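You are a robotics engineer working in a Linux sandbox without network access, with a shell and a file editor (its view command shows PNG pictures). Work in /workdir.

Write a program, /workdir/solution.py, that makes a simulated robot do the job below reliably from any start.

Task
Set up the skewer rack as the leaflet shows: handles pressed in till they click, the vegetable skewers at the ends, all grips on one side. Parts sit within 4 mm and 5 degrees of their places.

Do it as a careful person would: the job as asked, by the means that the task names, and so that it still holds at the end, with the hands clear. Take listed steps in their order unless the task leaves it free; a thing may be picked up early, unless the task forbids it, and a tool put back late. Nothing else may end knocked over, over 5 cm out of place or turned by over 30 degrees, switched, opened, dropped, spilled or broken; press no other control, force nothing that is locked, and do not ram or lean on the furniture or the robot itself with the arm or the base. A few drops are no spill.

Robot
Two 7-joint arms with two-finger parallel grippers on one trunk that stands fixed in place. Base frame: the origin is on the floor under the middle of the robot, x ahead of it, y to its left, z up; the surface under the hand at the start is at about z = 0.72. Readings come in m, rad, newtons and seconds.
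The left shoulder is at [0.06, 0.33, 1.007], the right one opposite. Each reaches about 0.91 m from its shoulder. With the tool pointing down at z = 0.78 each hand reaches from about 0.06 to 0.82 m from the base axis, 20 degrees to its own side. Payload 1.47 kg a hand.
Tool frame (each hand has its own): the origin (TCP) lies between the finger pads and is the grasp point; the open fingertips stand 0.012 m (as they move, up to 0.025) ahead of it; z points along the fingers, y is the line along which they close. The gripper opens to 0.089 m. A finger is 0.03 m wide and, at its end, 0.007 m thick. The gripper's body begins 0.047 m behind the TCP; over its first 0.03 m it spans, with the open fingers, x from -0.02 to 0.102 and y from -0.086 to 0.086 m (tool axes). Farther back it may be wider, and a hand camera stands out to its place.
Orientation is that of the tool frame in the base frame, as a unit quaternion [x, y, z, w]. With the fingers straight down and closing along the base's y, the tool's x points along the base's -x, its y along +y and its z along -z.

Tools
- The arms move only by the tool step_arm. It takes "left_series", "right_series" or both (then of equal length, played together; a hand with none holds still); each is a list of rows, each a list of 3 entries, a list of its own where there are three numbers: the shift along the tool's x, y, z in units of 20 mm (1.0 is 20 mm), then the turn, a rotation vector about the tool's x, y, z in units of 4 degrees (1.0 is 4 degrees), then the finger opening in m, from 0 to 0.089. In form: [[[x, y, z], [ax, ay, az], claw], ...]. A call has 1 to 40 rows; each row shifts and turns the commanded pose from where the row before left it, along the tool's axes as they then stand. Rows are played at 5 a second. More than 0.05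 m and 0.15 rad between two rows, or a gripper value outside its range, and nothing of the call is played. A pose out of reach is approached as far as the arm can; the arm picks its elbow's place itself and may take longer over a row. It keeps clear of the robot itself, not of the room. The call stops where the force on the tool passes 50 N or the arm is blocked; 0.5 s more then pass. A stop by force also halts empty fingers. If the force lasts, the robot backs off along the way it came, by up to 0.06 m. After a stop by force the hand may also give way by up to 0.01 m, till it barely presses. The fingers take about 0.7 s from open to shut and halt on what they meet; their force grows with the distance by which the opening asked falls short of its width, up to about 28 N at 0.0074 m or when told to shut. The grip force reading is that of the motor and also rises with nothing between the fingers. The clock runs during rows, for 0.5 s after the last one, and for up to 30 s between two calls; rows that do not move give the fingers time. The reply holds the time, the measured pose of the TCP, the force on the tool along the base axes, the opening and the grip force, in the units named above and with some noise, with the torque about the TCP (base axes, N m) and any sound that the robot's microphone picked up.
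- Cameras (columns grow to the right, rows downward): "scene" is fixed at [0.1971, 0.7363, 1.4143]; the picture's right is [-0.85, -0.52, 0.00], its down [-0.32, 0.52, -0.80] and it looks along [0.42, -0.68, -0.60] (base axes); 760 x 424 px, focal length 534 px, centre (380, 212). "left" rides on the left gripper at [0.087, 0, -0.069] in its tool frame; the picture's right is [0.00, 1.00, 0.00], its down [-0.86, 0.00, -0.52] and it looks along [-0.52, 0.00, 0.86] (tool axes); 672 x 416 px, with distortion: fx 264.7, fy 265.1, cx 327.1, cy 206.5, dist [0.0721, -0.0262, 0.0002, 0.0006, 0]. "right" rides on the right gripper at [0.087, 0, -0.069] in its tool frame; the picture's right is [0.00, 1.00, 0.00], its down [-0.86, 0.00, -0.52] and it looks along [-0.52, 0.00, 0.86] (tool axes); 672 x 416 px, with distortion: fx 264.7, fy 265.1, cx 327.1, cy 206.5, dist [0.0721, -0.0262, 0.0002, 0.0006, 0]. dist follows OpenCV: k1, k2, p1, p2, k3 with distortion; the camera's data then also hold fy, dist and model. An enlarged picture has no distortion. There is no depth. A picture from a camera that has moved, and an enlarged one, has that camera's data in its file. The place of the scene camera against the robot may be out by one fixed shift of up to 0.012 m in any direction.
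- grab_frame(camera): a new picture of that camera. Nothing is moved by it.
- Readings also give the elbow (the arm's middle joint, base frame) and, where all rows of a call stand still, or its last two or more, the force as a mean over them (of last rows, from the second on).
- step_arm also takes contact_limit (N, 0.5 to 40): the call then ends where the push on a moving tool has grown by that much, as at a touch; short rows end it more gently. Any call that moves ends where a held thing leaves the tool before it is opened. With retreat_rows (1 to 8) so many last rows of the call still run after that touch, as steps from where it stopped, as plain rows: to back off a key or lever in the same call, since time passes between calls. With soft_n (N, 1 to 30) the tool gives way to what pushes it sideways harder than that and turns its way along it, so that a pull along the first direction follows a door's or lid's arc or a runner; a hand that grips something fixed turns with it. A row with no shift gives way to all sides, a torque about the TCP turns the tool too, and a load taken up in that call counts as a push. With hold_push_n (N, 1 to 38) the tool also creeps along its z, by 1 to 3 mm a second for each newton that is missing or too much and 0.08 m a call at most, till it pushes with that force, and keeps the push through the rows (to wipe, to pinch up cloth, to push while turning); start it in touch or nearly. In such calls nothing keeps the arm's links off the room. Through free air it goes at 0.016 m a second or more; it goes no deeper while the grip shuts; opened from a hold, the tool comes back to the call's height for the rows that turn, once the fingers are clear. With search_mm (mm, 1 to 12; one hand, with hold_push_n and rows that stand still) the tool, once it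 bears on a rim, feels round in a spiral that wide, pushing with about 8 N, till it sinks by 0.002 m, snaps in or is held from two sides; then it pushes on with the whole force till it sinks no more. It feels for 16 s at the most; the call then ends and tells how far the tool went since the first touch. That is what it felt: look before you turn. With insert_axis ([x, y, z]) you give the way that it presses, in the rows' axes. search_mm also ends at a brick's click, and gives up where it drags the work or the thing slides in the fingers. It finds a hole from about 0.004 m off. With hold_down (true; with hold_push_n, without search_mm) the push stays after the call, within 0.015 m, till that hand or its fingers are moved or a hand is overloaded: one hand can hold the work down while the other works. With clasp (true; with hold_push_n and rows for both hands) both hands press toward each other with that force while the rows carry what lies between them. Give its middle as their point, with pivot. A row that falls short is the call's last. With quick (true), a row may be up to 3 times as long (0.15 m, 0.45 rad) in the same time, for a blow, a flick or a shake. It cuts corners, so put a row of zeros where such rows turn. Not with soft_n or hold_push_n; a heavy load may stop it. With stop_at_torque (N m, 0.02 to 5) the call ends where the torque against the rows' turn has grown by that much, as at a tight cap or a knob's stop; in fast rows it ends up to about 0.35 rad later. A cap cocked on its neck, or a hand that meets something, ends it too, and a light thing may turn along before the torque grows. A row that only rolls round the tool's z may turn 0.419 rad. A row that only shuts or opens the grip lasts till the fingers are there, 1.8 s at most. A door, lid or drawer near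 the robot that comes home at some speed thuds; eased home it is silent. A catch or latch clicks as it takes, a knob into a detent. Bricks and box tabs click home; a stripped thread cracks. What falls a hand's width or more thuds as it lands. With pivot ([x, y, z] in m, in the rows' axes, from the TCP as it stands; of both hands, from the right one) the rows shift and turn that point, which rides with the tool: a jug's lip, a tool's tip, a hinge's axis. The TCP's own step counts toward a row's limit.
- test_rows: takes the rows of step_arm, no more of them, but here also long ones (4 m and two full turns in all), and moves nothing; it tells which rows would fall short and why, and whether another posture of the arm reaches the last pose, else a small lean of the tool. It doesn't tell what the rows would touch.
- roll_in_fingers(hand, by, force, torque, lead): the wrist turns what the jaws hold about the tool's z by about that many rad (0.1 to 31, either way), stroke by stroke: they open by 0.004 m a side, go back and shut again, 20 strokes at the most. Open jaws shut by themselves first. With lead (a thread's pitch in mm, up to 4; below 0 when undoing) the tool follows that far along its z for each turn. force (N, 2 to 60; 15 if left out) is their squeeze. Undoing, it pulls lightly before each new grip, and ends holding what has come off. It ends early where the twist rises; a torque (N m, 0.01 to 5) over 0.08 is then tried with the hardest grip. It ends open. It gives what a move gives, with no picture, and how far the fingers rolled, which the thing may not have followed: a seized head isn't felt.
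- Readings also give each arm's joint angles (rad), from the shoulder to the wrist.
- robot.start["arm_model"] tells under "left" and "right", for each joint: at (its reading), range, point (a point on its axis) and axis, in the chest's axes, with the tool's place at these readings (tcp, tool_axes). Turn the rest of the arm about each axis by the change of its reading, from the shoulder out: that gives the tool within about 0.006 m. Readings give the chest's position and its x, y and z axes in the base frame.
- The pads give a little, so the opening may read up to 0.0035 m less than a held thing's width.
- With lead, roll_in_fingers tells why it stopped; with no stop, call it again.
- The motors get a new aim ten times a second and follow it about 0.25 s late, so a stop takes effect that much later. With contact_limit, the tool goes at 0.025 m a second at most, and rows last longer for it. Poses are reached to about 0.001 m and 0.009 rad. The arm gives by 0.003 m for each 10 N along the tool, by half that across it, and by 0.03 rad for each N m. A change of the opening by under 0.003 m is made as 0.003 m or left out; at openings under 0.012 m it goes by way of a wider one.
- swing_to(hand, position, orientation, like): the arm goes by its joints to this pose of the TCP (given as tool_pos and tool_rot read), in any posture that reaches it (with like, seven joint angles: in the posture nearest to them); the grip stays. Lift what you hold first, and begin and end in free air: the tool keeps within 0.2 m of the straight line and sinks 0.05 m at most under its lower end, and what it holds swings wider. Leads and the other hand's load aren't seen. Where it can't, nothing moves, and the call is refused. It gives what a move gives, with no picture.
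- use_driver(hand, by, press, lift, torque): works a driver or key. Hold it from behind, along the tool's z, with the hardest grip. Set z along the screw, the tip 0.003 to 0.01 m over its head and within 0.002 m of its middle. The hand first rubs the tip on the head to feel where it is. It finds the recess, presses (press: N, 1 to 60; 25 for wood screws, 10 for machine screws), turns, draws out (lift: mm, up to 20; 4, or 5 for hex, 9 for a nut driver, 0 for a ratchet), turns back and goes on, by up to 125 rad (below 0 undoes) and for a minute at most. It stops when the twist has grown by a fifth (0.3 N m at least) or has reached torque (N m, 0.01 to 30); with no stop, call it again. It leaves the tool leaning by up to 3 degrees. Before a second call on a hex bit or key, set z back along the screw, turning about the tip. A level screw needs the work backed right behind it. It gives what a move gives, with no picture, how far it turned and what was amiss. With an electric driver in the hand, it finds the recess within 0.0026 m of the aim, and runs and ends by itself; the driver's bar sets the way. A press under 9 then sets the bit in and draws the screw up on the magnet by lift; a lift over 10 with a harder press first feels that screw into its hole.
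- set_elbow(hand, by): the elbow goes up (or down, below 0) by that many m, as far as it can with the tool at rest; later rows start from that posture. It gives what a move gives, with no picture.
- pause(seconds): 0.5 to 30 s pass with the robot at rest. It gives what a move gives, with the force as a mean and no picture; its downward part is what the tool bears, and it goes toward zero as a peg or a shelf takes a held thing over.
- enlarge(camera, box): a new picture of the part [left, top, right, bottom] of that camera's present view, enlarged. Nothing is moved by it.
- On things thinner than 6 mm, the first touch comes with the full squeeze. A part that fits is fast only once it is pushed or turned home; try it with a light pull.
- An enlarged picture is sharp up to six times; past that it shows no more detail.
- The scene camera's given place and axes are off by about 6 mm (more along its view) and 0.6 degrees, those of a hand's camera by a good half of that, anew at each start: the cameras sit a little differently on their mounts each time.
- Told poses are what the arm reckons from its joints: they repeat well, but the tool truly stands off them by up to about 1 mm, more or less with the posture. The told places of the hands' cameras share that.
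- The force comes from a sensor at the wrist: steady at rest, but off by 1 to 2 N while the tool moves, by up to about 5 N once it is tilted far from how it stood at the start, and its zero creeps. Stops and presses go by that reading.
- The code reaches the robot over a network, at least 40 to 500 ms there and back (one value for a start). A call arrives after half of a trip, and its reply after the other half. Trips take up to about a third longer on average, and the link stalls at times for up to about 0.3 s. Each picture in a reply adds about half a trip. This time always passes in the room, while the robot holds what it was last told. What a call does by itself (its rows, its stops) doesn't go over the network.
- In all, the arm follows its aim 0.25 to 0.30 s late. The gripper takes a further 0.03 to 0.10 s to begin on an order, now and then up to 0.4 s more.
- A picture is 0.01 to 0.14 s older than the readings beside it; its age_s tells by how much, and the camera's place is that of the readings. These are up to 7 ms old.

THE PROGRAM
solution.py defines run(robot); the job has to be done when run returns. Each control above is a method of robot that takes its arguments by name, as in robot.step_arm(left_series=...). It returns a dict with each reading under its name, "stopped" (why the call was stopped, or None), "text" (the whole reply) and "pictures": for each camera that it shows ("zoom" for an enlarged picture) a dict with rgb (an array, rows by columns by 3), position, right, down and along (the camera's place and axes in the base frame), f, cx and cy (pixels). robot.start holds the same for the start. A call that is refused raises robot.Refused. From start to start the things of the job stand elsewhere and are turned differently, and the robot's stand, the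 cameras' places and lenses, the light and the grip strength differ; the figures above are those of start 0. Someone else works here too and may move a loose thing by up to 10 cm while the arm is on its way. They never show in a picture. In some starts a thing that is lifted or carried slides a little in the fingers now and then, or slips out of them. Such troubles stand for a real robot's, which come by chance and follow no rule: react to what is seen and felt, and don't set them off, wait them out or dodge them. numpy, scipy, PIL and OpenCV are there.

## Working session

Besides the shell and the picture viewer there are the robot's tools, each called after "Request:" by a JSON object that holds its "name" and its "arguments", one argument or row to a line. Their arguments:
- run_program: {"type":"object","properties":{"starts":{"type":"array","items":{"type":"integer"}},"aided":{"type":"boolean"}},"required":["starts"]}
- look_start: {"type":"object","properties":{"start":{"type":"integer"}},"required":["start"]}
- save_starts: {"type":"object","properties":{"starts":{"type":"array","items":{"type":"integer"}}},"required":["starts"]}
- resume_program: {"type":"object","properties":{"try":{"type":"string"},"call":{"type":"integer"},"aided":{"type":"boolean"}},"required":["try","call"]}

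Start 0 reads:
t: 0.0
left_tool_pos: [0.4406, 0.1414, 1.0347]
left_tool_rot: [0.0, 1.0, 0.0, 0.0]
left_wrist_force: [0.0, 0.0, 0.0]
left_ft_torque: [0.0, 0.0, 0.0]
left_width: 0.0887
left_finger_force: 0.0
left_joint angles: [0.705, -0.188, -0.225, 2.042, -0.044, 1.283, -2.644]
left_elbow: [0.0642, 0.3421, 1.304]
right_tool_pos: [0.4099, -0.2145, 1.0393]
right_tool_rot: [0.0, 1.0, 0.0, 0.001]
right_wrist_force: [0.0, 0.0, 0.0]
right_ft_torque: [0.0, 0.0, 0.0]
right_width: 0.0887
right_finger_force: 0.0
right_joint angles: [1.379, -0.613, -0.817, 2.183, -0.438, 1.421, -2.41]
right_elbow: [0.0711, -0.474, 1.267]
chest position: [-0.0, 0.0001, 1.0068]
chest axes: [[1.0, 0.0, 0.0], [0.0, 1.0, 0.0], [0.0, 0.0, 1.0]]
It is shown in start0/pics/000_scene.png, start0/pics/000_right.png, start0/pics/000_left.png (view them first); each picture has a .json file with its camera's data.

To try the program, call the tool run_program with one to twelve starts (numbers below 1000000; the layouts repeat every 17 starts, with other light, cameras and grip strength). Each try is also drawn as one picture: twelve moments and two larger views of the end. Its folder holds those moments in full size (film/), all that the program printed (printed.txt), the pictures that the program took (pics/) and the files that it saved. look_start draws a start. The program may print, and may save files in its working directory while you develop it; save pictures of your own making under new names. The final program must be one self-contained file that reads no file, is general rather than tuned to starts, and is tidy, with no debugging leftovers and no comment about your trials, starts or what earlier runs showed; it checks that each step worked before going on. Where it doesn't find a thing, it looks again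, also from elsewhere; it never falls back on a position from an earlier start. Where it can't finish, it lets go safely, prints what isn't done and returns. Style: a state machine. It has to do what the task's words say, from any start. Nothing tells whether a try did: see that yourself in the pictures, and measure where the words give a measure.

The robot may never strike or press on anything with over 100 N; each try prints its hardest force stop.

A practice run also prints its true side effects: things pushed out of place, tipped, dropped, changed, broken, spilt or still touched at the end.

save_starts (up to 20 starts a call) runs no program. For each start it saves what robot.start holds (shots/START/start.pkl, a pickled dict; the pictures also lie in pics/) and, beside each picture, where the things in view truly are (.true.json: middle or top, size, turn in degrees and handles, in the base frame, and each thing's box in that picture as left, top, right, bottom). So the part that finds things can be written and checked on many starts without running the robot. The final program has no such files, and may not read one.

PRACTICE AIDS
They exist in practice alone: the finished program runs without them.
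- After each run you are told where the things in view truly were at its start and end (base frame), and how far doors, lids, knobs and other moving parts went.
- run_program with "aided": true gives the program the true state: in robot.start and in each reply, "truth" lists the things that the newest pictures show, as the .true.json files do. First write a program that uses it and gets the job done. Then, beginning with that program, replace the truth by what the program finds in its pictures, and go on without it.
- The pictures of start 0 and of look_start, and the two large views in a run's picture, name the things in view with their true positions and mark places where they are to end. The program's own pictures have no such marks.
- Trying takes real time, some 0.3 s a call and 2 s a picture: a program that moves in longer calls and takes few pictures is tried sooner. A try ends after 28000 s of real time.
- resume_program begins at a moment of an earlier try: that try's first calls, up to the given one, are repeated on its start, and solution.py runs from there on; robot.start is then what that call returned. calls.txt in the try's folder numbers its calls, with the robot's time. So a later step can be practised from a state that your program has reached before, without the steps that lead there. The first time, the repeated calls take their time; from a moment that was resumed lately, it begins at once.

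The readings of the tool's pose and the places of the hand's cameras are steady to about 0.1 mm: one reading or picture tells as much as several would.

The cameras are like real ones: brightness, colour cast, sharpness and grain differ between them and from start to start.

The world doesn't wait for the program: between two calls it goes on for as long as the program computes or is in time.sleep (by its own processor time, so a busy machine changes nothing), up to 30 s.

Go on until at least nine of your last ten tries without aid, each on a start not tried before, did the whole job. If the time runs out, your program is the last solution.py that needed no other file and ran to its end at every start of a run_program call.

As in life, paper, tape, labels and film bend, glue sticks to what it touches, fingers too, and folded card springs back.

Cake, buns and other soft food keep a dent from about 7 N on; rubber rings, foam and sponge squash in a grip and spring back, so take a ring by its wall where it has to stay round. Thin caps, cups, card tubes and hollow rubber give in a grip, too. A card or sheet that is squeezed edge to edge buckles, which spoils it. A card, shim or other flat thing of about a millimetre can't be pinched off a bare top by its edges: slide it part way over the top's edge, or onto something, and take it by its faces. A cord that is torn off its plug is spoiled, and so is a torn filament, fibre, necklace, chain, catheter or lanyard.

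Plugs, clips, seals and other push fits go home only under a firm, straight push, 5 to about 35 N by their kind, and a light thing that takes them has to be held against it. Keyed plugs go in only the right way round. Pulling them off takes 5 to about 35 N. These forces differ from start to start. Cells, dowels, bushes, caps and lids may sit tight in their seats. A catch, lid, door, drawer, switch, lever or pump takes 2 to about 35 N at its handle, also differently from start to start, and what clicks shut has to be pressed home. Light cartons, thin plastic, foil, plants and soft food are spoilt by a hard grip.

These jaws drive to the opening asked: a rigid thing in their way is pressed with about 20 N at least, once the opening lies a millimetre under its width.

```bash
cd /workdir; ls -laR . | head -50; cat start0/pics/*.json; nproc; python3 -V
```

```text
.:
total 16
drwxr-xr-x  4 agent agent 4096 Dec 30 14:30 .
drwxr-xr-x 22 root  root  4096 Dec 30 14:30 ..
drwxr-xr-x  2 agent agent 4096 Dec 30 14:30 pics
drwxr-xr-x  3 agent agent 4096 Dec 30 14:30 start0

./pics:
total 8
drwxr-xr-x 2 agent agent 4096 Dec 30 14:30 .
drwxr-xr-x 4 agent agent 4096 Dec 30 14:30 ..

./start0:
total 12
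drwxr-xr-x 3 agent agent 4096 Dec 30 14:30 .
drwxr-xr-x 4 agent agent 4096 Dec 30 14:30 ..
drwxr-xr-x 2 agent agent 4096 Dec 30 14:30 pics

./start0/pics:
total 1348
drwxr-xr-x 2 agent agent   4096 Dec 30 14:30 .
drwxr-xr-x 3 agent agent   4096 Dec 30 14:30 ..
-rw-r--r-- 1 agent agent    270 Jan  1  1970 000_left.json
-rw-r--r-- 1 agent agent 423978 Jan  1  1970 000_left.png
-rw-r--r-- 1 agent agent    273 Jan  1  1970 000_right.json
-rw-r--r-- 1 agent agent 420758 Jan  1  1970 000_right.png
-rw-r--r-- 1 agent agent    199 Jan  1  1970 000_scene.json
-rw-r--r-- 1 agent agent 509294 Jan  1  1970 000_scene.png
{"position": [0.3538, 0.1412, 1.1038], "right": [0.0015, 1.0, 0.002], "down": [0.8559, -0.0022, 0.517], "along": [0.517, 0.0009, -0.8559], "f": 264.7, "cx": 327.1, "cy": 206.5, "fy": 265.1, "dist": [0.0721, -0.0262, 0.0002, 0.0006, 0], "model": "radial", "age_s": 0.041}{"position": [0.3222, -0.2145, 1.1088], "right": [0.0016, 1.0, 0.0011], "down": [0.8555, -0.002, 0.5177], "along": [0.5177, 0.0001, -0.8555], "f": 264.7, "cx": 327.1, "cy": 206.5, "fy": 265.1, "dist": [0.0721, -0.0262, 0.0002, 0.0006, 0], "model": "radial", "age_s": 0.041}{"position": [0.1971, 0.7363, 1.4143], "right": [-0.8526, -0.5226, 0.0], "down": [-0.3158, 0.5153, -0.7967], "along": [0.4163, -0.6793, -0.6044], "f": 533.8, "cx": 380.0, "cy": 212.0, "age_s": 0.042}2
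Python 3.13.15
```

View /workdir/start0/pics/000_scene.png

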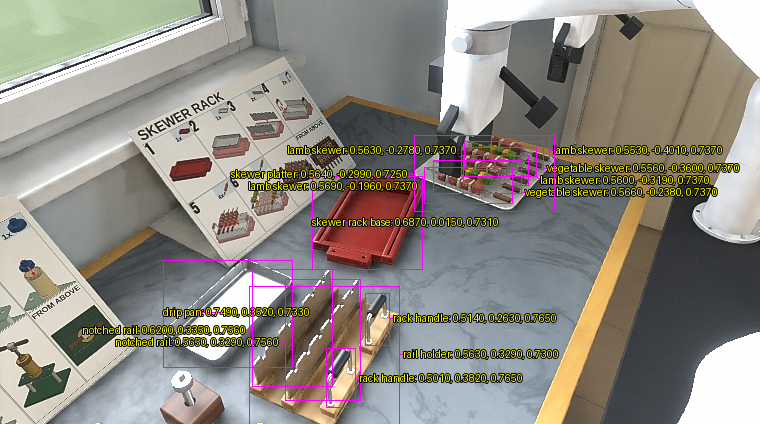

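View /workdir/start0/pics/000_right.png

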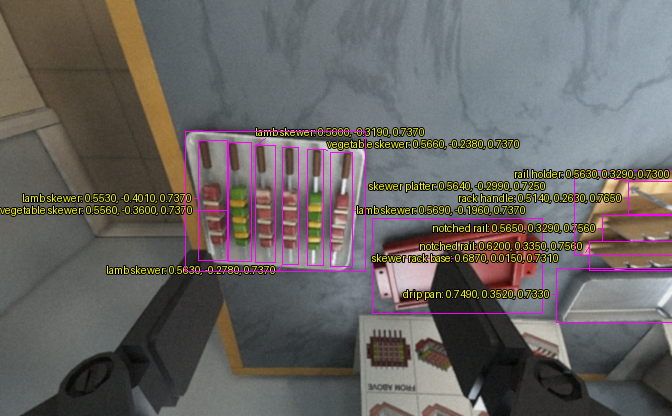

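View /workdir/start0/pics/000_left.png

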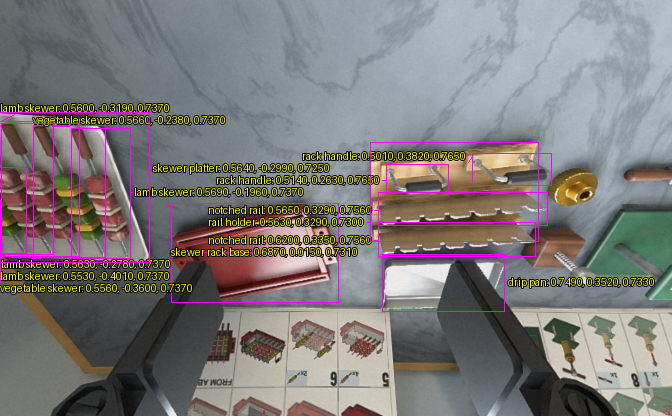

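Request:
{"name": "save_starts", "arguments": {
  "starts": [0,1,2,3,4,5,6,7,8,9,10,11,12,13,14,15,16]
}}

```text
shots/0: start.pkl, pics/000_scene.true.json, pics/000_right.true.json, pics/000_left.true.json
shots/1: start.pkl, pics/000_scene.true.json, pics/000_right.true.json, pics/000_left.true.json
shots/2: start.pkl, pics/000_scene.true.json, pics/000_right.true.json, pics/000_left.true.json
shots/3: start.pkl, pics/000_scene.true.json, pics/000_right.true.json, pics/000_left.true.json
shots/4: start.pkl, pics/000_scene.true.json, pics/000_right.true.json, pics/000_left.true.json
shots/5: start.pkl, pics/000_scene.true.json, pics/000_right.true.json, pics/000_left.true.json
shots/6: start.pkl, pics/000_scene.true.json, pics/000_right.true.json, pics/000_left.true.json
shots/7: start.pkl, pics/000_scene.true.json, pics/000_right.true.json, pics/000_left.true.json
shots/8: start.pkl, pics/000_scene.true.json, pics/000_right.true.json, pics/000_left.true.json
shots/9: start.pkl, pics/000_scene.true.json, pics/000_right.true.json, pics/000_left.true.json
shots/10: start.pkl, pics/000_scene.true.json, pics/000_right.true.json, pics/000_left.true.json
shots/11: start.pkl, pics/000_scene.true.json, pics/000_right.true.json, pics/000_left.true.json
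shots/12: start.pkl, pics/000_scene.true.json, pics/000_right.true.json, pics/000_left.true.json
shots/13: start.pkl, pics/000_scene.true.json, pics/000_right.true.json, pics/000_left.true.json
shots/14: start.pkl, pics/000_scene.true.json, pics/000_right.true.json, pics/000_left.true.json
shots/15: start.pkl, pics/000_scene.true.json, pics/000_right.true.json, pics/000_left.true.json
shots/16: start.pkl, pics/000_scene.true.json, pics/000_right.true.json, pics/000_left.true.json
```

```bash
cd /workdir; ls -R shots/0; cat shots/0/pics/000_scene.true.json; echo; python3 -c "
import pickle
s=pickle.load(open('shots/0/start.pkl','rb'))
for k,v in s.items():
    if k=='pictures':
        for c,p in v.items(): print(c,{a:(b if a!='rgb' else b.shape) for a,b in p.items()})
    else: print(k,':',v)
"; pip list 2>/dev/null
```

```text
shots/0:
pics
start.pkl

shots/0/pics:
000_left.json
000_left.png
000_left.true.json
000_right.json
000_right.png
000_right.true.json
000_scene.json
000_scene.png
000_scene.true.json
{"time_s": 0.0, "things": [{"name": "skewer rack base", "centre": [0.687, 0.015, 0.731], "size": [0.28, 0.164, 0.022], "yaw": -76.0, "tilt": 0, "foot_top_z": [0.72, 0.742], "box": [312, 176, 422, 269]}, {"name": "drip pan", "centre": [0.749, 0.352, 0.733], "size": [0.204, 0.116, 0.026], "yaw": -87.0, "tilt": 0, "foot_top_z": [0.72, 0.746], "box": [163, 260, 292, 367]}, {"name": "notched rail", "centre": [0.565, 0.329, 0.756], "size": [0.216, 0.003, 0.06], "yaw": -84.0, "tilt": 0, "foot_top_z": [0.726, 0.786], "box": [285, 279, 360, 400]}, {"name": "notched rail", "centre": [0.62, 0.335, 0.756], "size": [0.216, 0.003, 0.06], "yaw": -84.0, "tilt": 0, "foot_top_z": [0.726, 0.786], "box": [252, 269, 332, 386]}, {"name": "vegetable skewer", "centre": [0.566, -0.238, 0.737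], "size": [0.024, 0.222, 0.024], "yaw": -93.0, "tilt": 0, "foot_top_z": [0.725, 0.749], "box": [433, 160, 521, 193]}, {"name": "lamb skewer", "centre": [0.569, -0.196, 0.737], "size": [0.024, 0.222, 0.024], "yaw": -95.0, "tilt": 0, "foot_top_z": [0.725, 0.749], "box": [424, 167, 512, 203]}, {"name": "lamb skewer", "centre": [0.563, -0.278, 0.737], "size": [0.024, 0.222, 0.024], "yaw": -94.0, "tilt": 0, "foot_top_z": [0.725, 0.749], "box": [463, 155, 528, 185]}, {"name": "lamb skewer", "centre": [0.553, -0.401, 0.737], "size": [0.024, 0.222, 0.024], "yaw": -95.0, "tilt": 0, "foot_top_z": [0.725, 0.749], "box": [491, 135, 549, 161]}, {"name": "lamb skewer", "centre": [0.56, -0.319, 0.737], "size": [0.024, 0.222, 0.024], "yaw": -93.0, "tilt": 0, "foot_top_z": [0.725, 0.749], "box": [461, 147, 536, 176]}, {"name": "vegetable skewer", "centre": [0.556, -0.36, 0.737], "size": [0.024, 0.222, 0.024], "yaw": -94.0, "tilt": 0, "foot_top_z": [0.725, 0.749], "box": [464, 141, 543, 169]}, {"name": "rack handle", "centre": [0.501, 0.382, 0.765], "size": [0.016, 0.072, 0.076], "yaw": 6.0, "tilt": 0, "foot_top_z": [0.727, 0.803], "box": [326, 348, 355, 407]}, {"name": "rack handle", "centre": [0.514, 0.263, 0.765], "size": [0.016, 0.072, 0.076], "yaw": 6.0, "tilt": 0, "foot_top_z": [0.727, 0.803], "box": [365, 293, 389, 345]}, {"name": "skewer platter", "centre": [0.564, -0.299, 0.725], "size": [0.262, 0.25, 0.01], "yaw": -94.0, "tilt": 0, "foot_top_z": [0.72, 0.73], "box": [414, 135, 554, 211]}, {"name": "rail holder", "centre": [0.563, 0.329, 0.73], "size": [0.232, 0.14, 0.02], "yaw": -84.0, "tilt": 0, "foot_top_z": [0.72, 0.74], "box": [249, 286, 399, 424]}]}
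stopped : None
text : t: 0.0
left_tool_pos: [0.4406, 0.1414, 1.0347]
left_tool_rot: [0.0, 1.0, 0.0, 0.0]
left_wrist_force: [0.0, 0.0, 0.0]
left_ft_torque: [0.0, 0.0, 0.0]
left_width: 0.0887
left_finger_force: 0.0
left_joint angles: [0.705, -0.188, -0.225, 2.042, -0.044, 1.283, -2.644]
left_elbow: [0.0642, 0.3421, 1.304]
right_tool_pos: [0.4099, -0.2145, 1.0393]
right_tool_rot: [0.0, 1.0, 0.0, 0.001]
right_wrist_force: [0.0, 0.0, 0.0]
right_ft_torque: [0.0, 0.0, 0.0]
right_width: 0.0887
right_finger_force: 0.0
right_joint angles: [1.379, -0.613, -0.817, 2.183, -0.438, 1.421, -2.41]
right_elbow: [0.0711, -0.474, 1.267]
chest position: [-0.0, 0.0001, 1.0068]
chest axes: [[1.0, 0.0, 0.0], [0.0, 1.0, 0.0], [0.0, 0.0, 1.0]]
t : 0.0
left_tool_pos : [0.4406, 0.1414, 1.0347]
left_tool_rot : [0.0, 1.0, 0.0, 0.0]
left_wrist_force : [0.0, 0.0, 0.0]
left_ft_torque : [0.0, 0.0, 0.0]
left_width : 0.0887
left_finger_force : 0.0
left_joint angles : [0.705, -0.188, -0.225, 2.042, -0.044, 1.283, -2.644]
left_elbow : [0.0642, 0.3421, 1.304]
right_tool_pos : [0.4099, -0.2145, 1.0393]
right_tool_rot : [0.0, 1.0, 0.0, 0.001]
right_wrist_force : [0.0, 0.0, 0.0]
right_ft_torque : [0.0, 0.0, 0.0]
right_width : 0.0887
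right_finger_force : 0.0
right_joint angles : [1.379, -0.613, -0.817, 2.183, -0.438, 1.421, -2.41]
right_elbow : [0.0711, -0.474, 1.267]
chest position : [-0.0, 0.0001, 1.0068]
chest axes : [[1.0, 0.0, 0.0], [0.0, 1.0, 0.0], [0.0, 0.0, 1.0]]
scene {'position': array([0.1971, 0.7363, 1.4143]), 'right': array([-0.8526, -0.5226,  0.    ]), 'down': array([-0.3158,  0.5153, -0.7967]), 'along': array([ 0.4163, -0.6793, -0.6044]), 'f': 533.8, 'cx': 380.0, 'cy': 212.0, 'age_s': 0.042, 'rgb': (424, 760, 3)}
right {'position': array([ 0.3222, -0.2145,  1.1088]), 'right': array([0.0016, 1.    , 0.0011]), 'down': array([ 0.8555, -0.002 ,  0.5177]), 'along': array([ 5.177e-01,  1.000e-04, -8.555e-01]), 'f': 264.7, 'cx': 327.1, 'cy': 206.5, 'fy': 265.1, 'dist': array([ 0.0721, -0.0262,  0.0002,  0.0006,  0.    ]), 'model': 'radial', 'age_s': 0.041, 'rgb': (416, 672, 3)}
left {'position': array([0.3538, 0.1412, 1.1038]), 'right': array([0.0015, 1.    , 0.002 ]), 'down': array([ 0.8559, -0.0022,  0.517 ]), 'along': array([ 0.517 ,  0.0009, -0.8559]), 'f': 264.7, 'cx': 327.1, 'cy': 206.5, 'fy': 265.1, 'dist': array([ 0.0721, -0.0262,  0.0002,  0.0006,  0.    ]), 'model': 'radial', 'age_s': 0.041, 'rgb': (416, 672, 3)}
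arm_model : {'left': {'at': [0.70564, -0.18832, -0.2248, 2.04256, -0.04416, 1.28264, -2.6447], 'range': [[-3.05433, 3.05433], [-2.02458, 2.05949], [-3.05433, 3.05433], [-0.05236, 3.15905], [-3.05433, 3.05433], [-1.65806, 3.10669], [-3.05433, 3.05433]], 'point': [[0.06, 0.33, 0.0], [0.06, 0.33, 0.0], [0.0182, 0.3656, 0.2878], [0.0641, 0.3419, 0.2974], [0.3737, 0.1778, 0.2744], [0.3737, 0.1778, 0.2744], [0.4406, 0.1415, 0.1775]], 'axis': [[0.0, 0.0, -1.0], [0.6486, 0.7612, 0.0], [0.1425, -0.1214, -0.9823], [0.4655, 0.884, -0.0417], [-0.8428, 0.4572, 0.2838], [0.477, 0.8789, 0.0006], [-0.0006, -0.0004, 1.0]], 'slides': [False, False, False, False, False, False, False], 'tcp': [0.4406, 0.1416, 0.0277], 'tool_axes': [[-1.0, 0.0003, -0.0006], [0.0003, 1.0, 0.0004], [0.0006, 0.0004, -1.0]]}, 'right': {'at': [1.37846, -0.61279, -0.81716, 2.18306, -0.43895, 1.42087, -2.41047], 'range': [[-3.05433, 3.05433], [-2.02458, 2.05949], [-3.05433, 3.05433], [-0.05236, 3.15905], [-3.05433, 3.05433], [-1.65806, 3.10669], [-3.05433, 3.05433]], 'point': [[0.06, -0.33, 0.0], [0.06, -0.33, 0.0], [0.0278, -0.4954, 0.2397], [0.071, -0.4739, 0.2604], [0.3529, -0.2653, 0.279], [0.3529, -0.2653, 0.279], [0.4097, -0.2146, 0.1821]], 'axis': [[0.0, 0.0, 1.0], [-0.9816, 0.1911, 0.0], [-0.1099, -0.5645, 0.8181], [-0.5576, 0.7164, 0.4194], [0.7365, 0.66, -0.1482], [-0.6675, 0.7446, -0.001], [0.0016, 0.0001, -1.0]], 'slides': [False, False, False, False, False, False, False], 'tcp': [0.4099, -0.2146, 0.0323], 'tool_axes': [[-1.0, 0.0003, -0.0016], [0.0003, 1.0, 0.0001], [0.0016, 0.0001, -1.0]]}}
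```

```bash
cd /workdir; cat > summ.py <<'E'
import json,pickle,glob
import numpy as np
for i in range(17):
    T={}
    for c in ['scene','left','right']:
        for t in json.load(open(f'shots/{i}/pics/000_{c}.true.json'))['things']:
            T[(t['name'],tuple(t['centre']))]=t
    s=pickle.load(open(f'shots/{i}/start.pkl','rb'))
    print('---',i,s['left_tool_pos'],s['right_tool_pos'],s['pictures']['scene']['position'],s['pictures']['scene']['f'], s['pictures']['left']['f'])
    for k in sorted(T):
        t=T[k]; print('  ',t['name'],t['centre'],t['size'],t['yaw'],t['foot_top_z'])
E
python3 summ.py; python3 -c "import cv2,scipy,numpy;print(cv2.__version__,scipy.__version__,numpy.__version__)"; python3 -c "import mujoco"; python3 -c "import matplotlib"
```

```text
--- 0 [0.4406, 0.1414, 1.0347] [0.4099, -0.2145, 1.0393] [0.1971 0.7363 1.4143] 533.8 264.7
   drip pan [0.749, 0.352, 0.733] [0.204, 0.116, 0.026] -87.0 [0.72, 0.746]
   lamb skewer [0.553, -0.401, 0.737] [0.024, 0.222, 0.024] -95.0 [0.725, 0.749]
   lamb skewer [0.56, -0.319, 0.737] [0.024, 0.222, 0.024] -93.0 [0.725, 0.749]
   lamb skewer [0.563, -0.278, 0.737] [0.024, 0.222, 0.024] -94.0 [0.725, 0.749]
   lamb skewer [0.569, -0.196, 0.737] [0.024, 0.222, 0.024] -95.0 [0.725, 0.749]
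   notched rail [0.565, 0.329, 0.756] [0.216, 0.003, 0.06] -84.0 [0.726, 0.786]
   notched rail [0.62, 0.335, 0.756] [0.216, 0.003, 0.06] -84.0 [0.726, 0.786]
   rack handle [0.501, 0.382, 0.765] [0.016, 0.072, 0.076] 6.0 [0.727, 0.803]
   rack handle [0.514, 0.263, 0.765] [0.016, 0.072, 0.076] 6.0 [0.727, 0.803]
   rail holder [0.563, 0.329, 0.73] [0.232, 0.14, 0.02] -84.0 [0.72, 0.74]
   skewer platter [0.564, -0.299, 0.725] [0.262, 0.25, 0.01] -94.0 [0.72, 0.73]
   skewer rack base [0.687, 0.015, 0.731] [0.28, 0.164, 0.022] -76.0 [0.72, 0.742]
   vegetable skewer [0.556, -0.36, 0.737] [0.024, 0.222, 0.024] -94.0 [0.725, 0.749]
   vegetable skewer [0.566, -0.238, 0.737] [0.024, 0.222, 0.024] -93.0 [0.725, 0.749]
--- 1 [0.4429, 0.1325, 1.0483] [0.4079, -0.2194, 1.0377] [0.1769 0.6276 1.458 ] 582.5 264.7
   drip pan [0.856, 0.258, 0.733] [0.204, 0.116, 0.026] 6.0 [0.72, 0.746]
   lamb skewer [0.55, -0.244, 0.737] [0.024, 0.222, 0.024] -83.0 [0.725, 0.749]
   lamb skewer [0.561, -0.326, 0.737] [0.024, 0.222, 0.024] -82.0 [0.725, 0.749]
   lamb skewer [0.566, -0.367, 0.737] [0.024, 0.222, 0.024] -81.0 [0.725, 0.749]
   lamb skewer [0.577, -0.447, 0.737] [0.024, 0.222, 0.024] -83.0 [0.725, 0.749]
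   notched rail [0.499, 0.264, 0.756] [0.216, 0.003, 0.06] -86.0 [0.726, 0.786]
   notched rail [0.554, 0.268, 0.756] [0.216, 0.003, 0.06] -86.0 [0.726, 0.786]
   rack handle [0.437, 0.321, 0.765] [0.016, 0.072, 0.076] 4.0 [0.727, 0.803]
   rack handle [0.445, 0.201, 0.765] [0.016, 0.072, 0.076] 4.0 [0.727, 0.803]
   rail holder [0.497, 0.264, 0.73] [0.232, 0.14, 0.02] -86.0 [0.72, 0.74]
   skewer platter [0.567, -0.346, 0.725] [0.262, 0.25, 0.01] -82.0 [0.72, 0.73]
   skewer rack base [0.502, -0.018, 0.731] [0.28, 0.164, 0.022] -155.0 [0.72, 0.742]
   vegetable skewer [0.556, -0.285, 0.737] [0.024, 0.222, 0.024] -81.0 [0.725, 0.749]
   vegetable skewer [0.572, -0.407, 0.737] [0.024, 0.222, 0.024] -82.0 [0.725, 0.749]
--- 2 [0.4504, 0.1082, 1.0379] [0.5198, -0.308, 0.9678] [ 0.4071 -0.5518  1.651 ] 418.7 264.7
   drip pan [0.683, 0.325, 0.733] [0.204, 0.116, 0.026] -80.0 [0.72, 0.746]
   lamb skewer [0.646, -0.213, 0.737] [0.024, 0.222, 0.024] -89.0 [0.725, 0.749]
   lamb skewer [0.649, -0.295, 0.737] [0.024, 0.222, 0.024] -87.0 [0.725, 0.749]
   lamb skewer [0.65, -0.336, 0.737] [0.024, 0.222, 0.024] -87.0 [0.725, 0.749]
   lamb skewer [0.654, -0.418, 0.737] [0.024, 0.222, 0.024] -88.0 [0.725, 0.749]
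   notched rail [0.48, 0.301, 0.756] [0.216, 0.003, 0.06] -91.0 [0.726, 0.786]
   notched rail [0.535, 0.3, 0.756] [0.216, 0.003, 0.06] -91.0 [0.726, 0.786]
   rack handle [0.42, 0.243, 0.765] [0.016, 0.072, 0.076] -1.0 [0.727, 0.803]
   rack handle [0.423, 0.362, 0.765] [0.016, 0.072, 0.076] -1.0 [0.727, 0.803]
   rail holder [0.478, 0.301, 0.73] [0.232, 0.14, 0.02] -91.0 [0.72, 0.74]
   skewer platter [0.653, -0.315, 0.725] [0.262, 0.25, 0.01] -88.0 [0.72, 0.73]
   skewer rack base [0.555, 0.016, 0.731] [0.28, 0.164, 0.022] 149.0 [0.72, 0.742]
   vegetable skewer [0.647, -0.254, 0.737] [0.024, 0.222, 0.024] -87.0 [0.725, 0.749]
   vegetable skewer [0.652, -0.377, 0.737] [0.024, 0.222, 0.024] -88.0 [0.725, 0.749]
--- 3 [0.6178, 0.1732, 0.9689] [0.3902, -0.2496, 1.0715] [-0.0779 -0.7178  2.2576] 582.5 264.7
   drip pan [0.697, 0.304, 0.733] [0.204, 0.116, 0.026] -92.0 [0.72, 0.746]
   lamb skewer [0.679, -0.412, 0.737] [0.024, 0.222, 0.024] -92.0 [0.725, 0.749]
   lamb skewer [0.682, -0.33, 0.737] [0.024, 0.222, 0.024] -91.0 [0.725, 0.749]
   lamb skewer [0.683, -0.289, 0.737] [0.024, 0.222, 0.024] -91.0 [0.725, 0.749]
   lamb skewer [0.686, -0.207, 0.737] [0.024, 0.222, 0.024] -93.0 [0.725, 0.749]
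   notched rail [0.527, 0.315, 0.756] [0.216, 0.003, 0.06] -101.0 [0.726, 0.786]
   notched rail [0.581, 0.304, 0.756] [0.216, 0.003, 0.06] -101.0 [0.726, 0.786]
   press lid [0.55, 0.51, 0.737] [0.055, 0.055, 0.034] -90.0 [0.72, 0.754]
   press spindle [0.66, 0.52, 0.772] [0.026, 0.026, 0.094] -90.0 [0.725, 0.819]
   rack handle [0.459, 0.267, 0.765] [0.016, 0.072, 0.076] -11.0 [0.727, 0.803]
   rack handle [0.482, 0.385, 0.765] [0.016, 0.072, 0.076] -11.0 [0.727, 0.803]
   rail holder [0.525, 0.315, 0.73] [0.232, 0.14, 0.02] -101.0 [0.72, 0.74]
   skewer rack base [0.588, 0.036, 0.731] [0.28, 0.164, 0.022] 157.0 [0.72, 0.742]
   skewer rack leaflet [0.932, 0.145, 0.838] [0.42, 0.235, 0.236] -90.0 [0.72, 0.956]
   vegetable skewer [0.681, -0.371, 0.737] [0.024, 0.222, 0.024] -92.0 [0.725, 0.749]
   vegetable skewer [0.685, -0.248, 0.737] [0.024, 0.222, 0.024] -91.0 [0.725, 0.749]
--- 4 [0.4217, 0.1901, 1.0451] [0.4304, -0.2363, 1.0711] [0.2834 0.84   1.435 ] 517.1 264.7
   drip pan [0.772, 0.437, 0.733] [0.204, 0.116, 0.026] 0.0 [0.72, 0.746]
   lamb skewer [0.625, -0.152, 0.737] [0.024, 0.222, 0.024] -89.0 [0.725, 0.749]
   lamb skewer [0.628, -0.234, 0.737] [0.024, 0.222, 0.024] -87.0 [0.725, 0.749]
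   lamb skewer [0.63, -0.275, 0.737] [0.024, 0.222, 0.024] -87.0 [0.725, 0.749]
   lamb skewer [0.634, -0.357, 0.737] [0.024, 0.222, 0.024] -88.0 [0.725, 0.749]
   notched rail [0.489, 0.335, 0.756] [0.216, 0.003, 0.06] -112.0 [0.726, 0.786]
   notched rail [0.54, 0.314, 0.756] [0.216, 0.003, 0.06] -112.0 [0.726, 0.786]
   rack handle [0.413, 0.301, 0.765] [0.016, 0.072, 0.076] -22.0 [0.727, 0.803]
   rack handle [0.458, 0.412, 0.765] [0.016, 0.072, 0.076] -22.0 [0.727, 0.803]
   rail holder [0.487, 0.335, 0.73] [0.232, 0.14, 0.02] -112.0 [0.72, 0.74]
   skewer platter [0.632, -0.254, 0.725] [0.262, 0.25, 0.01] -88.0 [0.72, 0.73]
   skewer rack base [0.521, 0.028, 0.731] [0.28, 0.164, 0.022] -165.0 [0.72, 0.742]
   vegetable skewer [0.627, -0.193, 0.737] [0.024, 0.222, 0.024] -87.0 [0.725, 0.749]
   vegetable skewer [0.632, -0.316, 0.737] [0.024, 0.222, 0.024] -88.0 [0.725, 0.749]
--- 5 [0.4408, 0.1411, 1.0445] [0.4145, -0.2056, 1.0181] [0.3624 0.8374 1.4165] 582.5 264.7
   drip pan [0.791, 0.33, 0.733] [0.204, 0.116, 0.026] -124.0 [0.72, 0.746]
   lamb skewer [0.522, -0.145, 0.737] [0.024, 0.222, 0.024] -88.0 [0.725, 0.749]
   lamb skewer [0.527, -0.227, 0.737] [0.024, 0.222, 0.024] -86.0 [0.725, 0.749]
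   lamb skewer [0.529, -0.268, 0.737] [0.024, 0.222, 0.024] -86.0 [0.725, 0.749]
   lamb skewer [0.534, -0.35, 0.737] [0.024, 0.222, 0.024] -87.0 [0.725, 0.749]
   notched rail [0.459, 0.26, 0.756] [0.216, 0.003, 0.06] -83.0 [0.726, 0.786]
   notched rail [0.513, 0.266, 0.756] [0.216, 0.003, 0.06] -83.0 [0.726, 0.786]
   rack handle [0.394, 0.313, 0.765] [0.016, 0.072, 0.076] 7.0 [0.727, 0.803]
   rack handle [0.408, 0.193, 0.765] [0.016, 0.072, 0.076] 7.0 [0.727, 0.803]
   rail holder [0.457, 0.259, 0.73] [0.232, 0.14, 0.02] -83.0 [0.72, 0.74]
   skewer platter [0.531, -0.247, 0.725] [0.262, 0.25, 0.01] -87.0 [0.72, 0.73]
   skewer rack base [0.574, 0.02, 0.731] [0.28, 0.164, 0.022] 173.0 [0.72, 0.742]
   vegetable skewer [0.525, -0.186, 0.737] [0.024, 0.222, 0.024] -86.0 [0.725, 0.749]
   vegetable skewer [0.532, -0.309, 0.737] [0.024, 0.222, 0.024] -87.0 [0.725, 0.749]
--- 6 [0.3754, 0.1116, 1.0679] [0.4231, -0.1872, 1.0247] [0.3596 0.7978 1.4508] 517.7 264.7
   drip pan [0.757, 0.35, 0.733] [0.204, 0.116, 0.026] -119.0 [0.72, 0.746]
   lamb skewer [0.653, -0.353, 0.737] [0.024, 0.222, 0.024] -93.0 [0.725, 0.749]
   lamb skewer [0.657, -0.271, 0.737] [0.024, 0.222, 0.024] -91.0 [0.725, 0.749]
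   lamb skewer [0.658, -0.23, 0.737] [0.024, 0.222, 0.024] -92.0 [0.725, 0.749]
   lamb skewer [0.662, -0.148, 0.737] [0.024, 0.222, 0.024] -93.0 [0.725, 0.749]
   notched rail [0.496, 0.32, 0.756] [0.216, 0.003, 0.06] -54.0 [0.726, 0.786]
   notched rail [0.541, 0.352, 0.756] [0.216, 0.003, 0.06] -54.0 [0.726, 0.786]
   rack handle [0.414, 0.335, 0.765] [0.016, 0.072, 0.076] 36.0 [0.727, 0.803]
   rack handle [0.484, 0.238, 0.765] [0.016, 0.072, 0.076] 36.0 [0.727, 0.803]
   rail holder [0.495, 0.319, 0.73] [0.232, 0.14, 0.02] -54.0 [0.72, 0.74]
   skewer platter [0.661, -0.251, 0.725] [0.262, 0.25, 0.01] -92.0 [0.72, 0.73]
   skewer rack base [0.663, 0.044, 0.731] [0.28, 0.164, 0.022] 162.0 [0.72, 0.742]
   vegetable skewer [0.655, -0.312, 0.737] [0.024, 0.222, 0.024] -92.0 [0.725, 0.749]
   vegetable skewer [0.66, -0.189, 0.737] [0.024, 0.222, 0.024] -91.0 [0.725, 0.749]
--- 7 [0.4537, 0.2382, 1.0492] [0.6158, -0.2086, 0.9825] [0.4197 1.0533 1.7099] 582.5 264.7
   drip pan [0.844, 0.36, 0.733] [0.204, 0.116, 0.026] -161.0 [0.72, 0.746]
   lamb skewer [0.693, -0.121, 0.737] [0.024, 0.222, 0.024] -83.0 [0.725, 0.749]
   lamb skewer [0.705, -0.203, 0.737] [0.024, 0.222, 0.024] -81.0 [0.725, 0.749]
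   lamb skewer [0.711, -0.243, 0.737] [0.024, 0.222, 0.024] -81.0 [0.725, 0.749]
   lamb skewer [0.723, -0.324, 0.737] [0.024, 0.222, 0.024] -82.0 [0.725, 0.749]
   notched rail [0.626, 0.306, 0.756] [0.216, 0.003, 0.06] -80.0 [0.726, 0.786]
   notched rail [0.68, 0.316, 0.756] [0.216, 0.003, 0.06] -80.0 [0.726, 0.786]
   rack handle [0.559, 0.356, 0.765] [0.016, 0.072, 0.076] 10.0 [0.727, 0.803]
   rack handle [0.579, 0.238, 0.765] [0.016, 0.072, 0.076] 10.0 [0.727, 0.803]
   rail holder [0.624, 0.306, 0.73] [0.232, 0.14, 0.02] -80.0 [0.72, 0.74]
   skewer platter [0.711, -0.223, 0.725] [0.262, 0.25, 0.01] -82.0 [0.72, 0.73]
   skewer rack base [0.601, 0.059, 0.731] [0.28, 0.164, 0.022] 174.0 [0.72, 0.742]
   vegetable skewer [0.7, -0.162, 0.737] [0.024, 0.222, 0.024] -81.0 [0.725, 0.749]
   vegetable skewer [0.717, -0.284, 0.737] [0.024, 0.222, 0.024] -82.0 [0.725, 0.749]
--- 8 [0.4089, 0.2168, 1.0718] [0.4392, -0.1446, 1.0507] [0.2554 0.691  1.4405] 483.1 264.7
   drip pan [0.715, 0.331, 0.733] [0.204, 0.116, 0.026] -83.0 [0.72, 0.746]
   lamb skewer [0.624, -0.333, 0.737] [0.024, 0.222, 0.024] -94.0 [0.725, 0.749]
   lamb skewer [0.628, -0.251, 0.737] [0.024, 0.222, 0.024] -92.0 [0.725, 0.749]
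   lamb skewer [0.631, -0.21, 0.737] [0.024, 0.222, 0.024] -93.0 [0.725, 0.749]
   lamb skewer [0.635, -0.128, 0.737] [0.024, 0.222, 0.024] -94.0 [0.725, 0.749]
   notched rail [0.536, 0.356, 0.756] [0.216, 0.003, 0.06] -77.0 [0.726, 0.786]
   notched rail [0.59, 0.369, 0.756] [0.216, 0.003, 0.06] -77.0 [0.726, 0.786]
   rack handle [0.466, 0.402, 0.765] [0.016, 0.072, 0.076] 13.0 [0.727, 0.803]
   rack handle [0.493, 0.285, 0.765] [0.016, 0.072, 0.076] 13.0 [0.727, 0.803]
   rail holder [0.534, 0.356, 0.73] [0.232, 0.14, 0.02] -77.0 [0.72, 0.74]
   skewer platter [0.632, -0.23, 0.725] [0.262, 0.25, 0.01] -93.0 [0.72, 0.73]
   skewer rack base [0.585, 0.06, 0.731] [0.28, 0.164, 0.022] 27.0 [0.72, 0.742]
   vegetable skewer [0.626, -0.292, 0.737] [0.024, 0.222, 0.024] -93.0 [0.725, 0.749]
   vegetable skewer [0.633, -0.169, 0.737] [0.024, 0.222, 0.024] -92.0 [0.725, 0.749]
--- 9 [0.3842, 0.0759, 1.0644] [0.3083, -0.6439, 1.0387] [ 0.1424 -1.0479  1.8663] 582.5 264.7
   drip pan [0.874, 0.315, 0.733] [0.204, 0.116, 0.026] -154.0 [0.72, 0.746]
   lamb skewer [0.699, -0.472, 0.737] [0.024, 0.222, 0.024] -92.0 [0.725, 0.749]
   lamb skewer [0.701, -0.391, 0.737] [0.024, 0.222, 0.024] -90.0 [0.725, 0.749]
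   lamb skewer [0.702, -0.349, 0.737] [0.024, 0.222, 0.024] -91.0 [0.725, 0.749]
   lamb skewer [0.704, -0.267, 0.737] [0.024, 0.222, 0.024] -92.0 [0.725, 0.749]
   notched rail [0.549, 0.282, 0.756] [0.216, 0.003, 0.06] -69.0 [0.726, 0.786]
   notched rail [0.6, 0.302, 0.756] [0.216, 0.003, 0.06] -69.0 [0.726, 0.786]
   rack handle [0.473, 0.316, 0.765] [0.016, 0.072, 0.076] 21.0 [0.727, 0.803]
   rack handle [0.517, 0.205, 0.765] [0.016, 0.072, 0.076] 21.0 [0.727, 0.803]
   rail holder [0.547, 0.281, 0.73] [0.232, 0.14, 0.02] -69.0 [0.72, 0.74]
   skewer rack base [0.67, -0.017, 0.731] [0.28, 0.164, 0.022] 91.0 [0.72, 0.742]
   vegetable skewer [0.7, -0.431, 0.737] [0.024, 0.222, 0.024] -91.0 [0.725, 0.749]
   vegetable skewer [0.703, -0.309, 0.737] [0.024, 0.222, 0.024] -90.0 [0.725, 0.749]
--- 10 [0.4461, 0.1236, 1.0152] [0.5201, -0.1941, 0.9815] [0.4982 0.7219 1.4417] 483.4 264.7
   drip pan [0.801, 0.237, 0.733] [0.204, 0.116, 0.026] -92.0 [0.72, 0.746]
   lamb skewer [0.621, -0.335, 0.737] [0.024, 0.222, 0.024] -92.0 [0.725, 0.749]
   lamb skewer [0.624, -0.254, 0.737] [0.024, 0.222, 0.024] -91.0 [0.725, 0.749]
   lamb skewer [0.625, -0.213, 0.737] [0.024, 0.222, 0.024] -91.0 [0.725, 0.749]
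   lamb skewer [0.628, -0.13, 0.737] [0.024, 0.222, 0.024] -93.0 [0.725, 0.749]
   notched rail [0.595, 0.273, 0.756] [0.216, 0.003, 0.06] -84.0 [0.726, 0.786]
   notched rail [0.65, 0.278, 0.756] [0.216, 0.003, 0.06] -84.0 [0.726, 0.786]
   rack handle [0.531, 0.327, 0.765] [0.016, 0.072, 0.076] 6.0 [0.727, 0.803]
   rack handle [0.543, 0.208, 0.765] [0.016, 0.072, 0.076] 6.0 [0.727, 0.803]
   rail holder [0.593, 0.273, 0.73] [0.232, 0.14, 0.02] -84.0 [0.72, 0.74]
   skewer platter [0.628, -0.233, 0.725] [0.262, 0.25, 0.01] -92.0 [0.72, 0.73]
   skewer rack base [0.524, 0.035, 0.731] [0.28, 0.164, 0.022] 0.0 [0.72, 0.742]
   vegetable skewer [0.623, -0.294, 0.737] [0.024, 0.222, 0.024] -92.0 [0.725, 0.749]
   vegetable skewer [0.627, -0.172, 0.737] [0.024, 0.222, 0.024] -91.0 [0.725, 0.749]
--- 11 [0.4772, 0.2595, 0.9832] [0.438, -0.1496, 1.0207] [0.3983 0.579  1.6623] 440.0 264.7
   drip pan [0.799, 0.349, 0.733] [0.204, 0.116, 0.026] -54.0 [0.72, 0.746]
   lamb skewer [0.622, -0.318, 0.737] [0.024, 0.222, 0.024] -103.0 [0.725, 0.749]
   lamb skewer [0.64, -0.238, 0.737] [0.024, 0.222, 0.024] -102.0 [0.725, 0.749]
   lamb skewer [0.649, -0.198, 0.737] [0.024, 0.222, 0.024] -102.0 [0.725, 0.749]
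   lamb skewer [0.667, -0.118, 0.737] [0.024, 0.222, 0.024] -104.0 [0.725, 0.749]
   notched rail [0.533, 0.346, 0.756] [0.216, 0.003, 0.06] -108.0 [0.726, 0.786]
   notched rail [0.585, 0.329, 0.756] [0.216, 0.003, 0.06] -108.0 [0.726, 0.786]
   press lid [0.65, 0.56, 0.737] [0.055, 0.055, 0.034] -90.0 [0.72, 0.754]
   rack handle [0.459, 0.307, 0.765] [0.016, 0.072, 0.076] -18.0 [0.727, 0.803]
   rack handle [0.496, 0.421, 0.765] [0.016, 0.072, 0.076] -18.0 [0.727, 0.803]
   rail holder [0.531, 0.346, 0.73] [0.232, 0.14, 0.02] -108.0 [0.72, 0.74]
   skewer platter [0.647, -0.218, 0.725] [0.262, 0.25, 0.01] -103.0 [0.72, 0.73]
   skewer rack base [0.704, 0.076, 0.731] [0.28, 0.164, 0.022] 170.0 [0.72, 0.742]
   vegetable skewer [0.631, -0.278, 0.737] [0.024, 0.222, 0.024] -103.0 [0.725, 0.749]
   vegetable skewer [0.658, -0.158, 0.737] [0.024, 0.222, 0.024] -102.0 [0.725, 0.749]
--- 12 [0.4136, 0.2079, 1.0288] [0.4151, -0.2028, 1.0709] [0.323  0.7666 1.3539] 514.9 264.7
   drip pan [0.73, 0.301, 0.733] [0.204, 0.116, 0.026] -86.0 [0.72, 0.746]
   lamb skewer [0.65, -0.118, 0.737] [0.024, 0.222, 0.024] -88.0 [0.725, 0.749]
   lamb skewer [0.654, -0.2, 0.737] [0.024, 0.222, 0.024] -87.0 [0.725, 0.749]
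   lamb skewer [0.655, -0.241, 0.737] [0.024, 0.222, 0.024] -86.0 [0.725, 0.749]
   lamb skewer [0.659, -0.323, 0.737] [0.024, 0.222, 0.024] -88.0 [0.725, 0.749]
   notched rail [0.52, 0.308, 0.756] [0.216, 0.003, 0.06] -69.0 [0.726, 0.786]
   notched rail [0.571, 0.328, 0.756] [0.216, 0.003, 0.06] -69.0 [0.726, 0.786]
   press lid [0.55, 0.51, 0.737] [0.055, 0.055, 0.034] -90.0 [0.72, 0.754]
   rack handle [0.444, 0.343, 0.765] [0.016, 0.072, 0.076] 21.0 [0.727, 0.803]
   rack handle [0.488, 0.232, 0.765] [0.016, 0.072, 0.076] 21.0 [0.727, 0.803]
   rail holder [0.518, 0.308, 0.73] [0.232, 0.14, 0.02] -69.0 [0.72, 0.74]
   skewer platter [0.657, -0.22, 0.725] [0.262, 0.25, 0.01] -87.0 [0.72, 0.73]
   skewer rack base [0.588, 0.051, 0.731] [0.28, 0.164, 0.022] -174.0 [0.72, 0.742]
   vegetable skewer [0.652, -0.159, 0.737] [0.024, 0.222, 0.024] -86.0 [0.725, 0.749]
   vegetable skewer [0.657, -0.282, 0.737] [0.024, 0.222, 0.024] -87.0 [0.725, 0.749]
--- 13 [0.4213, 0.1922, 1.0632] [0.4164, -0.2022, 1.0595] [0.265  0.8087 1.5007] 532.0 264.7
   drip pan [0.881, 0.415, 0.733] [0.204, 0.116, 0.026] 16.0 [0.72, 0.746]
   lamb skewer [0.676, -0.146, 0.737] [0.024, 0.222, 0.024] -81.0 [0.725, 0.749]
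   lamb skewer [0.691, -0.227, 0.737] [0.024, 0.222, 0.024] -79.0 [0.725, 0.749]
   lamb skewer [0.698, -0.267, 0.737] [0.024, 0.222, 0.024] -79.0 [0.725, 0.749]
   lamb skewer [0.713, -0.348, 0.737] [0.024, 0.222, 0.024] -80.0 [0.725, 0.749]
   notched rail [0.643, 0.392, 0.756] [0.216, 0.003, 0.06] -98.0 [0.726, 0.786]
   notched rail [0.697, 0.384, 0.756] [0.216, 0.003, 0.06] -98.0 [0.726, 0.786]
   rack handle [0.577, 0.341, 0.765] [0.016, 0.072, 0.076] -8.0 [0.727, 0.803]
   rack handle [0.594, 0.46, 0.765] [0.016, 0.072, 0.076] -8.0 [0.727, 0.803]
   rail holder [0.641, 0.392, 0.73] [0.232, 0.14, 0.02] -98.0 [0.72, 0.74]
   skewer platter [0.698, -0.247, 0.725] [0.262, 0.25, 0.01] -80.0 [0.72, 0.73]
   skewer rack base [0.519, 0.074, 0.731] [0.28, 0.164, 0.022] 41.0 [0.72, 0.742]
   vegetable skewer [0.684, -0.187, 0.737] [0.024, 0.222, 0.024] -79.0 [0.725, 0.749]
   vegetable skewer [0.705, -0.308, 0.737] [0.024, 0.222, 0.024] -80.0 [0.725, 0.749]
--- 14 [0.4258, 0.1813, 1.0603] [0.4447, -0.1278, 1.0111] [ 0.289  -0.4302  1.6858] 482.3 264.7
   drip pan [0.883, 0.417, 0.733] [0.204, 0.116, 0.026] 136.0 [0.72, 0.746]
   lamb skewer [0.67, -0.098, 0.737] [0.024, 0.222, 0.024] -88.0 [0.725, 0.749]
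   lamb skewer [0.674, -0.18, 0.737] [0.024, 0.222, 0.024] -87.0 [0.725, 0.749]
   lamb skewer [0.676, -0.221, 0.737] [0.024, 0.222, 0.024] -86.0 [0.725, 0.749]
   lamb skewer [0.679, -0.302, 0.737] [0.024, 0.222, 0.024] -88.0 [0.725, 0.749]
   notched rail [0.482, 0.395, 0.756] [0.216, 0.003, 0.06] -69.0 [0.726, 0.786]
   notched rail [0.533, 0.415, 0.756] [0.216, 0.003, 0.06] -69.0 [0.726, 0.786]
   rack handle [0.406, 0.43, 0.765] [0.016, 0.072, 0.076] 21.0 [0.727, 0.803]
   rack handle [0.45, 0.318, 0.765] [0.016, 0.072, 0.076] 21.0 [0.727, 0.803]
   rail holder [0.48, 0.394, 0.73] [0.232, 0.14, 0.02] -69.0 [0.72, 0.74]
   skewer platter [0.678, -0.2, 0.725] [0.262, 0.25, 0.01] -87.0 [0.72, 0.73]
   skewer rack base [0.653, 0.072, 0.731] [0.28, 0.164, 0.022] 11.0 [0.72, 0.742]
   vegetable skewer [0.672, -0.139, 0.737] [0.024, 0.222, 0.024] -86.0 [0.725, 0.749]
   vegetable skewer [0.677, -0.262, 0.737] [0.024, 0.222, 0.024] -87.0 [0.725, 0.749]
--- 15 [0.4294, 0.1727, 1.0712] [0.4636, -0.2327, 0.9895] [0.2203 1.0706 1.5727] 582.5 264.7
   drip pan [0.755, 0.347, 0.733] [0.204, 0.116, 0.026] -79.0 [0.72, 0.746]
   lamb skewer [0.667, -0.302, 0.737] [0.024, 0.222, 0.024] -96.0 [0.725, 0.749]
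   lamb skewer [0.674, -0.221, 0.737] [0.024, 0.222, 0.024] -94.0 [0.725, 0.749]
   lamb skewer [0.678, -0.18, 0.737] [0.024, 0.222, 0.024] -95.0 [0.725, 0.749]
   lamb skewer [0.685, -0.098, 0.737] [0.024, 0.222, 0.024] -96.0 [0.725, 0.749]
   notched rail [0.549, 0.362, 0.756] [0.216, 0.003, 0.06] -68.0 [0.726, 0.786]
   notched rail [0.6, 0.383, 0.756] [0.216, 0.003, 0.06] -68.0 [0.726, 0.786]
   rack handle [0.473, 0.396, 0.765] [0.016, 0.072, 0.076] 22.0 [0.727, 0.803]
   rack handle [0.518, 0.285, 0.765] [0.016, 0.072, 0.076] 22.0 [0.727, 0.803]
   rail holder [0.547, 0.362, 0.73] [0.232, 0.14, 0.02] -68.0 [0.72, 0.74]
   skewer platter [0.679, -0.201, 0.725] [0.262, 0.25, 0.01] -95.0 [0.72, 0.73]
   skewer rack base [0.678, 0.085, 0.731] [0.28, 0.164, 0.022] 173.0 [0.72, 0.742]
   vegetable skewer [0.67, -0.262, 0.737] [0.024, 0.222, 0.024] -95.0 [0.725, 0.749]
   vegetable skewer [0.681, -0.139, 0.737] [0.024, 0.222, 0.024] -94.0 [0.725, 0.749]
--- 16 [0.4297, 0.1721, 1.0387] [0.3905, -0.2483, 1.0714] [ 0.3776 -0.7118  1.4665] 454.3 264.7
   drip pan [0.782, 0.296, 0.733] [0.204, 0.116, 0.026] -77.0 [0.72, 0.746]
   lamb skewer [0.642, -0.186, 0.737] [0.024, 0.222, 0.024] -66.0 [0.725, 0.749]
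   lamb skewer [0.677, -0.261, 0.737] [0.024, 0.222, 0.024] -64.0 [0.725, 0.749]
   lamb skewer [0.694, -0.298, 0.737] [0.024, 0.222, 0.024] -64.0 [0.725, 0.749]
   lamb skewer [0.729, -0.372, 0.737] [0.024, 0.222, 0.024] -65.0 [0.725, 0.749]
   notched rail [0.585, 0.318, 0.756] [0.216, 0.003, 0.06] -105.0 [0.726, 0.786]
   notched rail [0.638, 0.304, 0.756] [0.216, 0.003, 0.06] -105.0 [0.726, 0.786]
   rack handle [0.513, 0.276, 0.765] [0.016, 0.072, 0.076] -15.0 [0.727, 0.803]
   rack handle [0.545, 0.391, 0.765] [0.016, 0.072, 0.076] -15.0 [0.727, 0.803]
   rail holder [0.583, 0.319, 0.73] [0.232, 0.14, 0.02] -105.0 [0.72, 0.74]
   skewer rack base [0.591, 0.023, 0.731] [0.28, 0.164, 0.022] 168.0 [0.72, 0.742]
   vegetable skewer [0.659, -0.224, 0.737] [0.024, 0.222, 0.024] -64.0 [0.725, 0.749]
   vegetable skewer [0.712, -0.335, 0.737] [0.024, 0.222, 0.024] -65.0 [0.725, 0.749]
4.12.0 1.16.1 2.3.5Traceback (most recent call last):
  File "<string>", line 1, in <module>
    import matplotlib
ModuleNotFoundError: No module named 'matplotlib'
```

```bash
cd /workdir; mkdir -p v; python3 -c "
from PIL import Image
import numpy as np
for g,r in enumerate([range(0,6),range(6,12),range(12,17)]):
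    im=Image.new('RGB',(1520,424*3))
    for k,i in enumerate(r):
        im.paste(Image.open(f'shots/{i}/pics/000_scene.png'),((k%2)*760,(k//2)*424))
    im.save(f'v/sc{g}.png')
"
```

```text
(no output)
```

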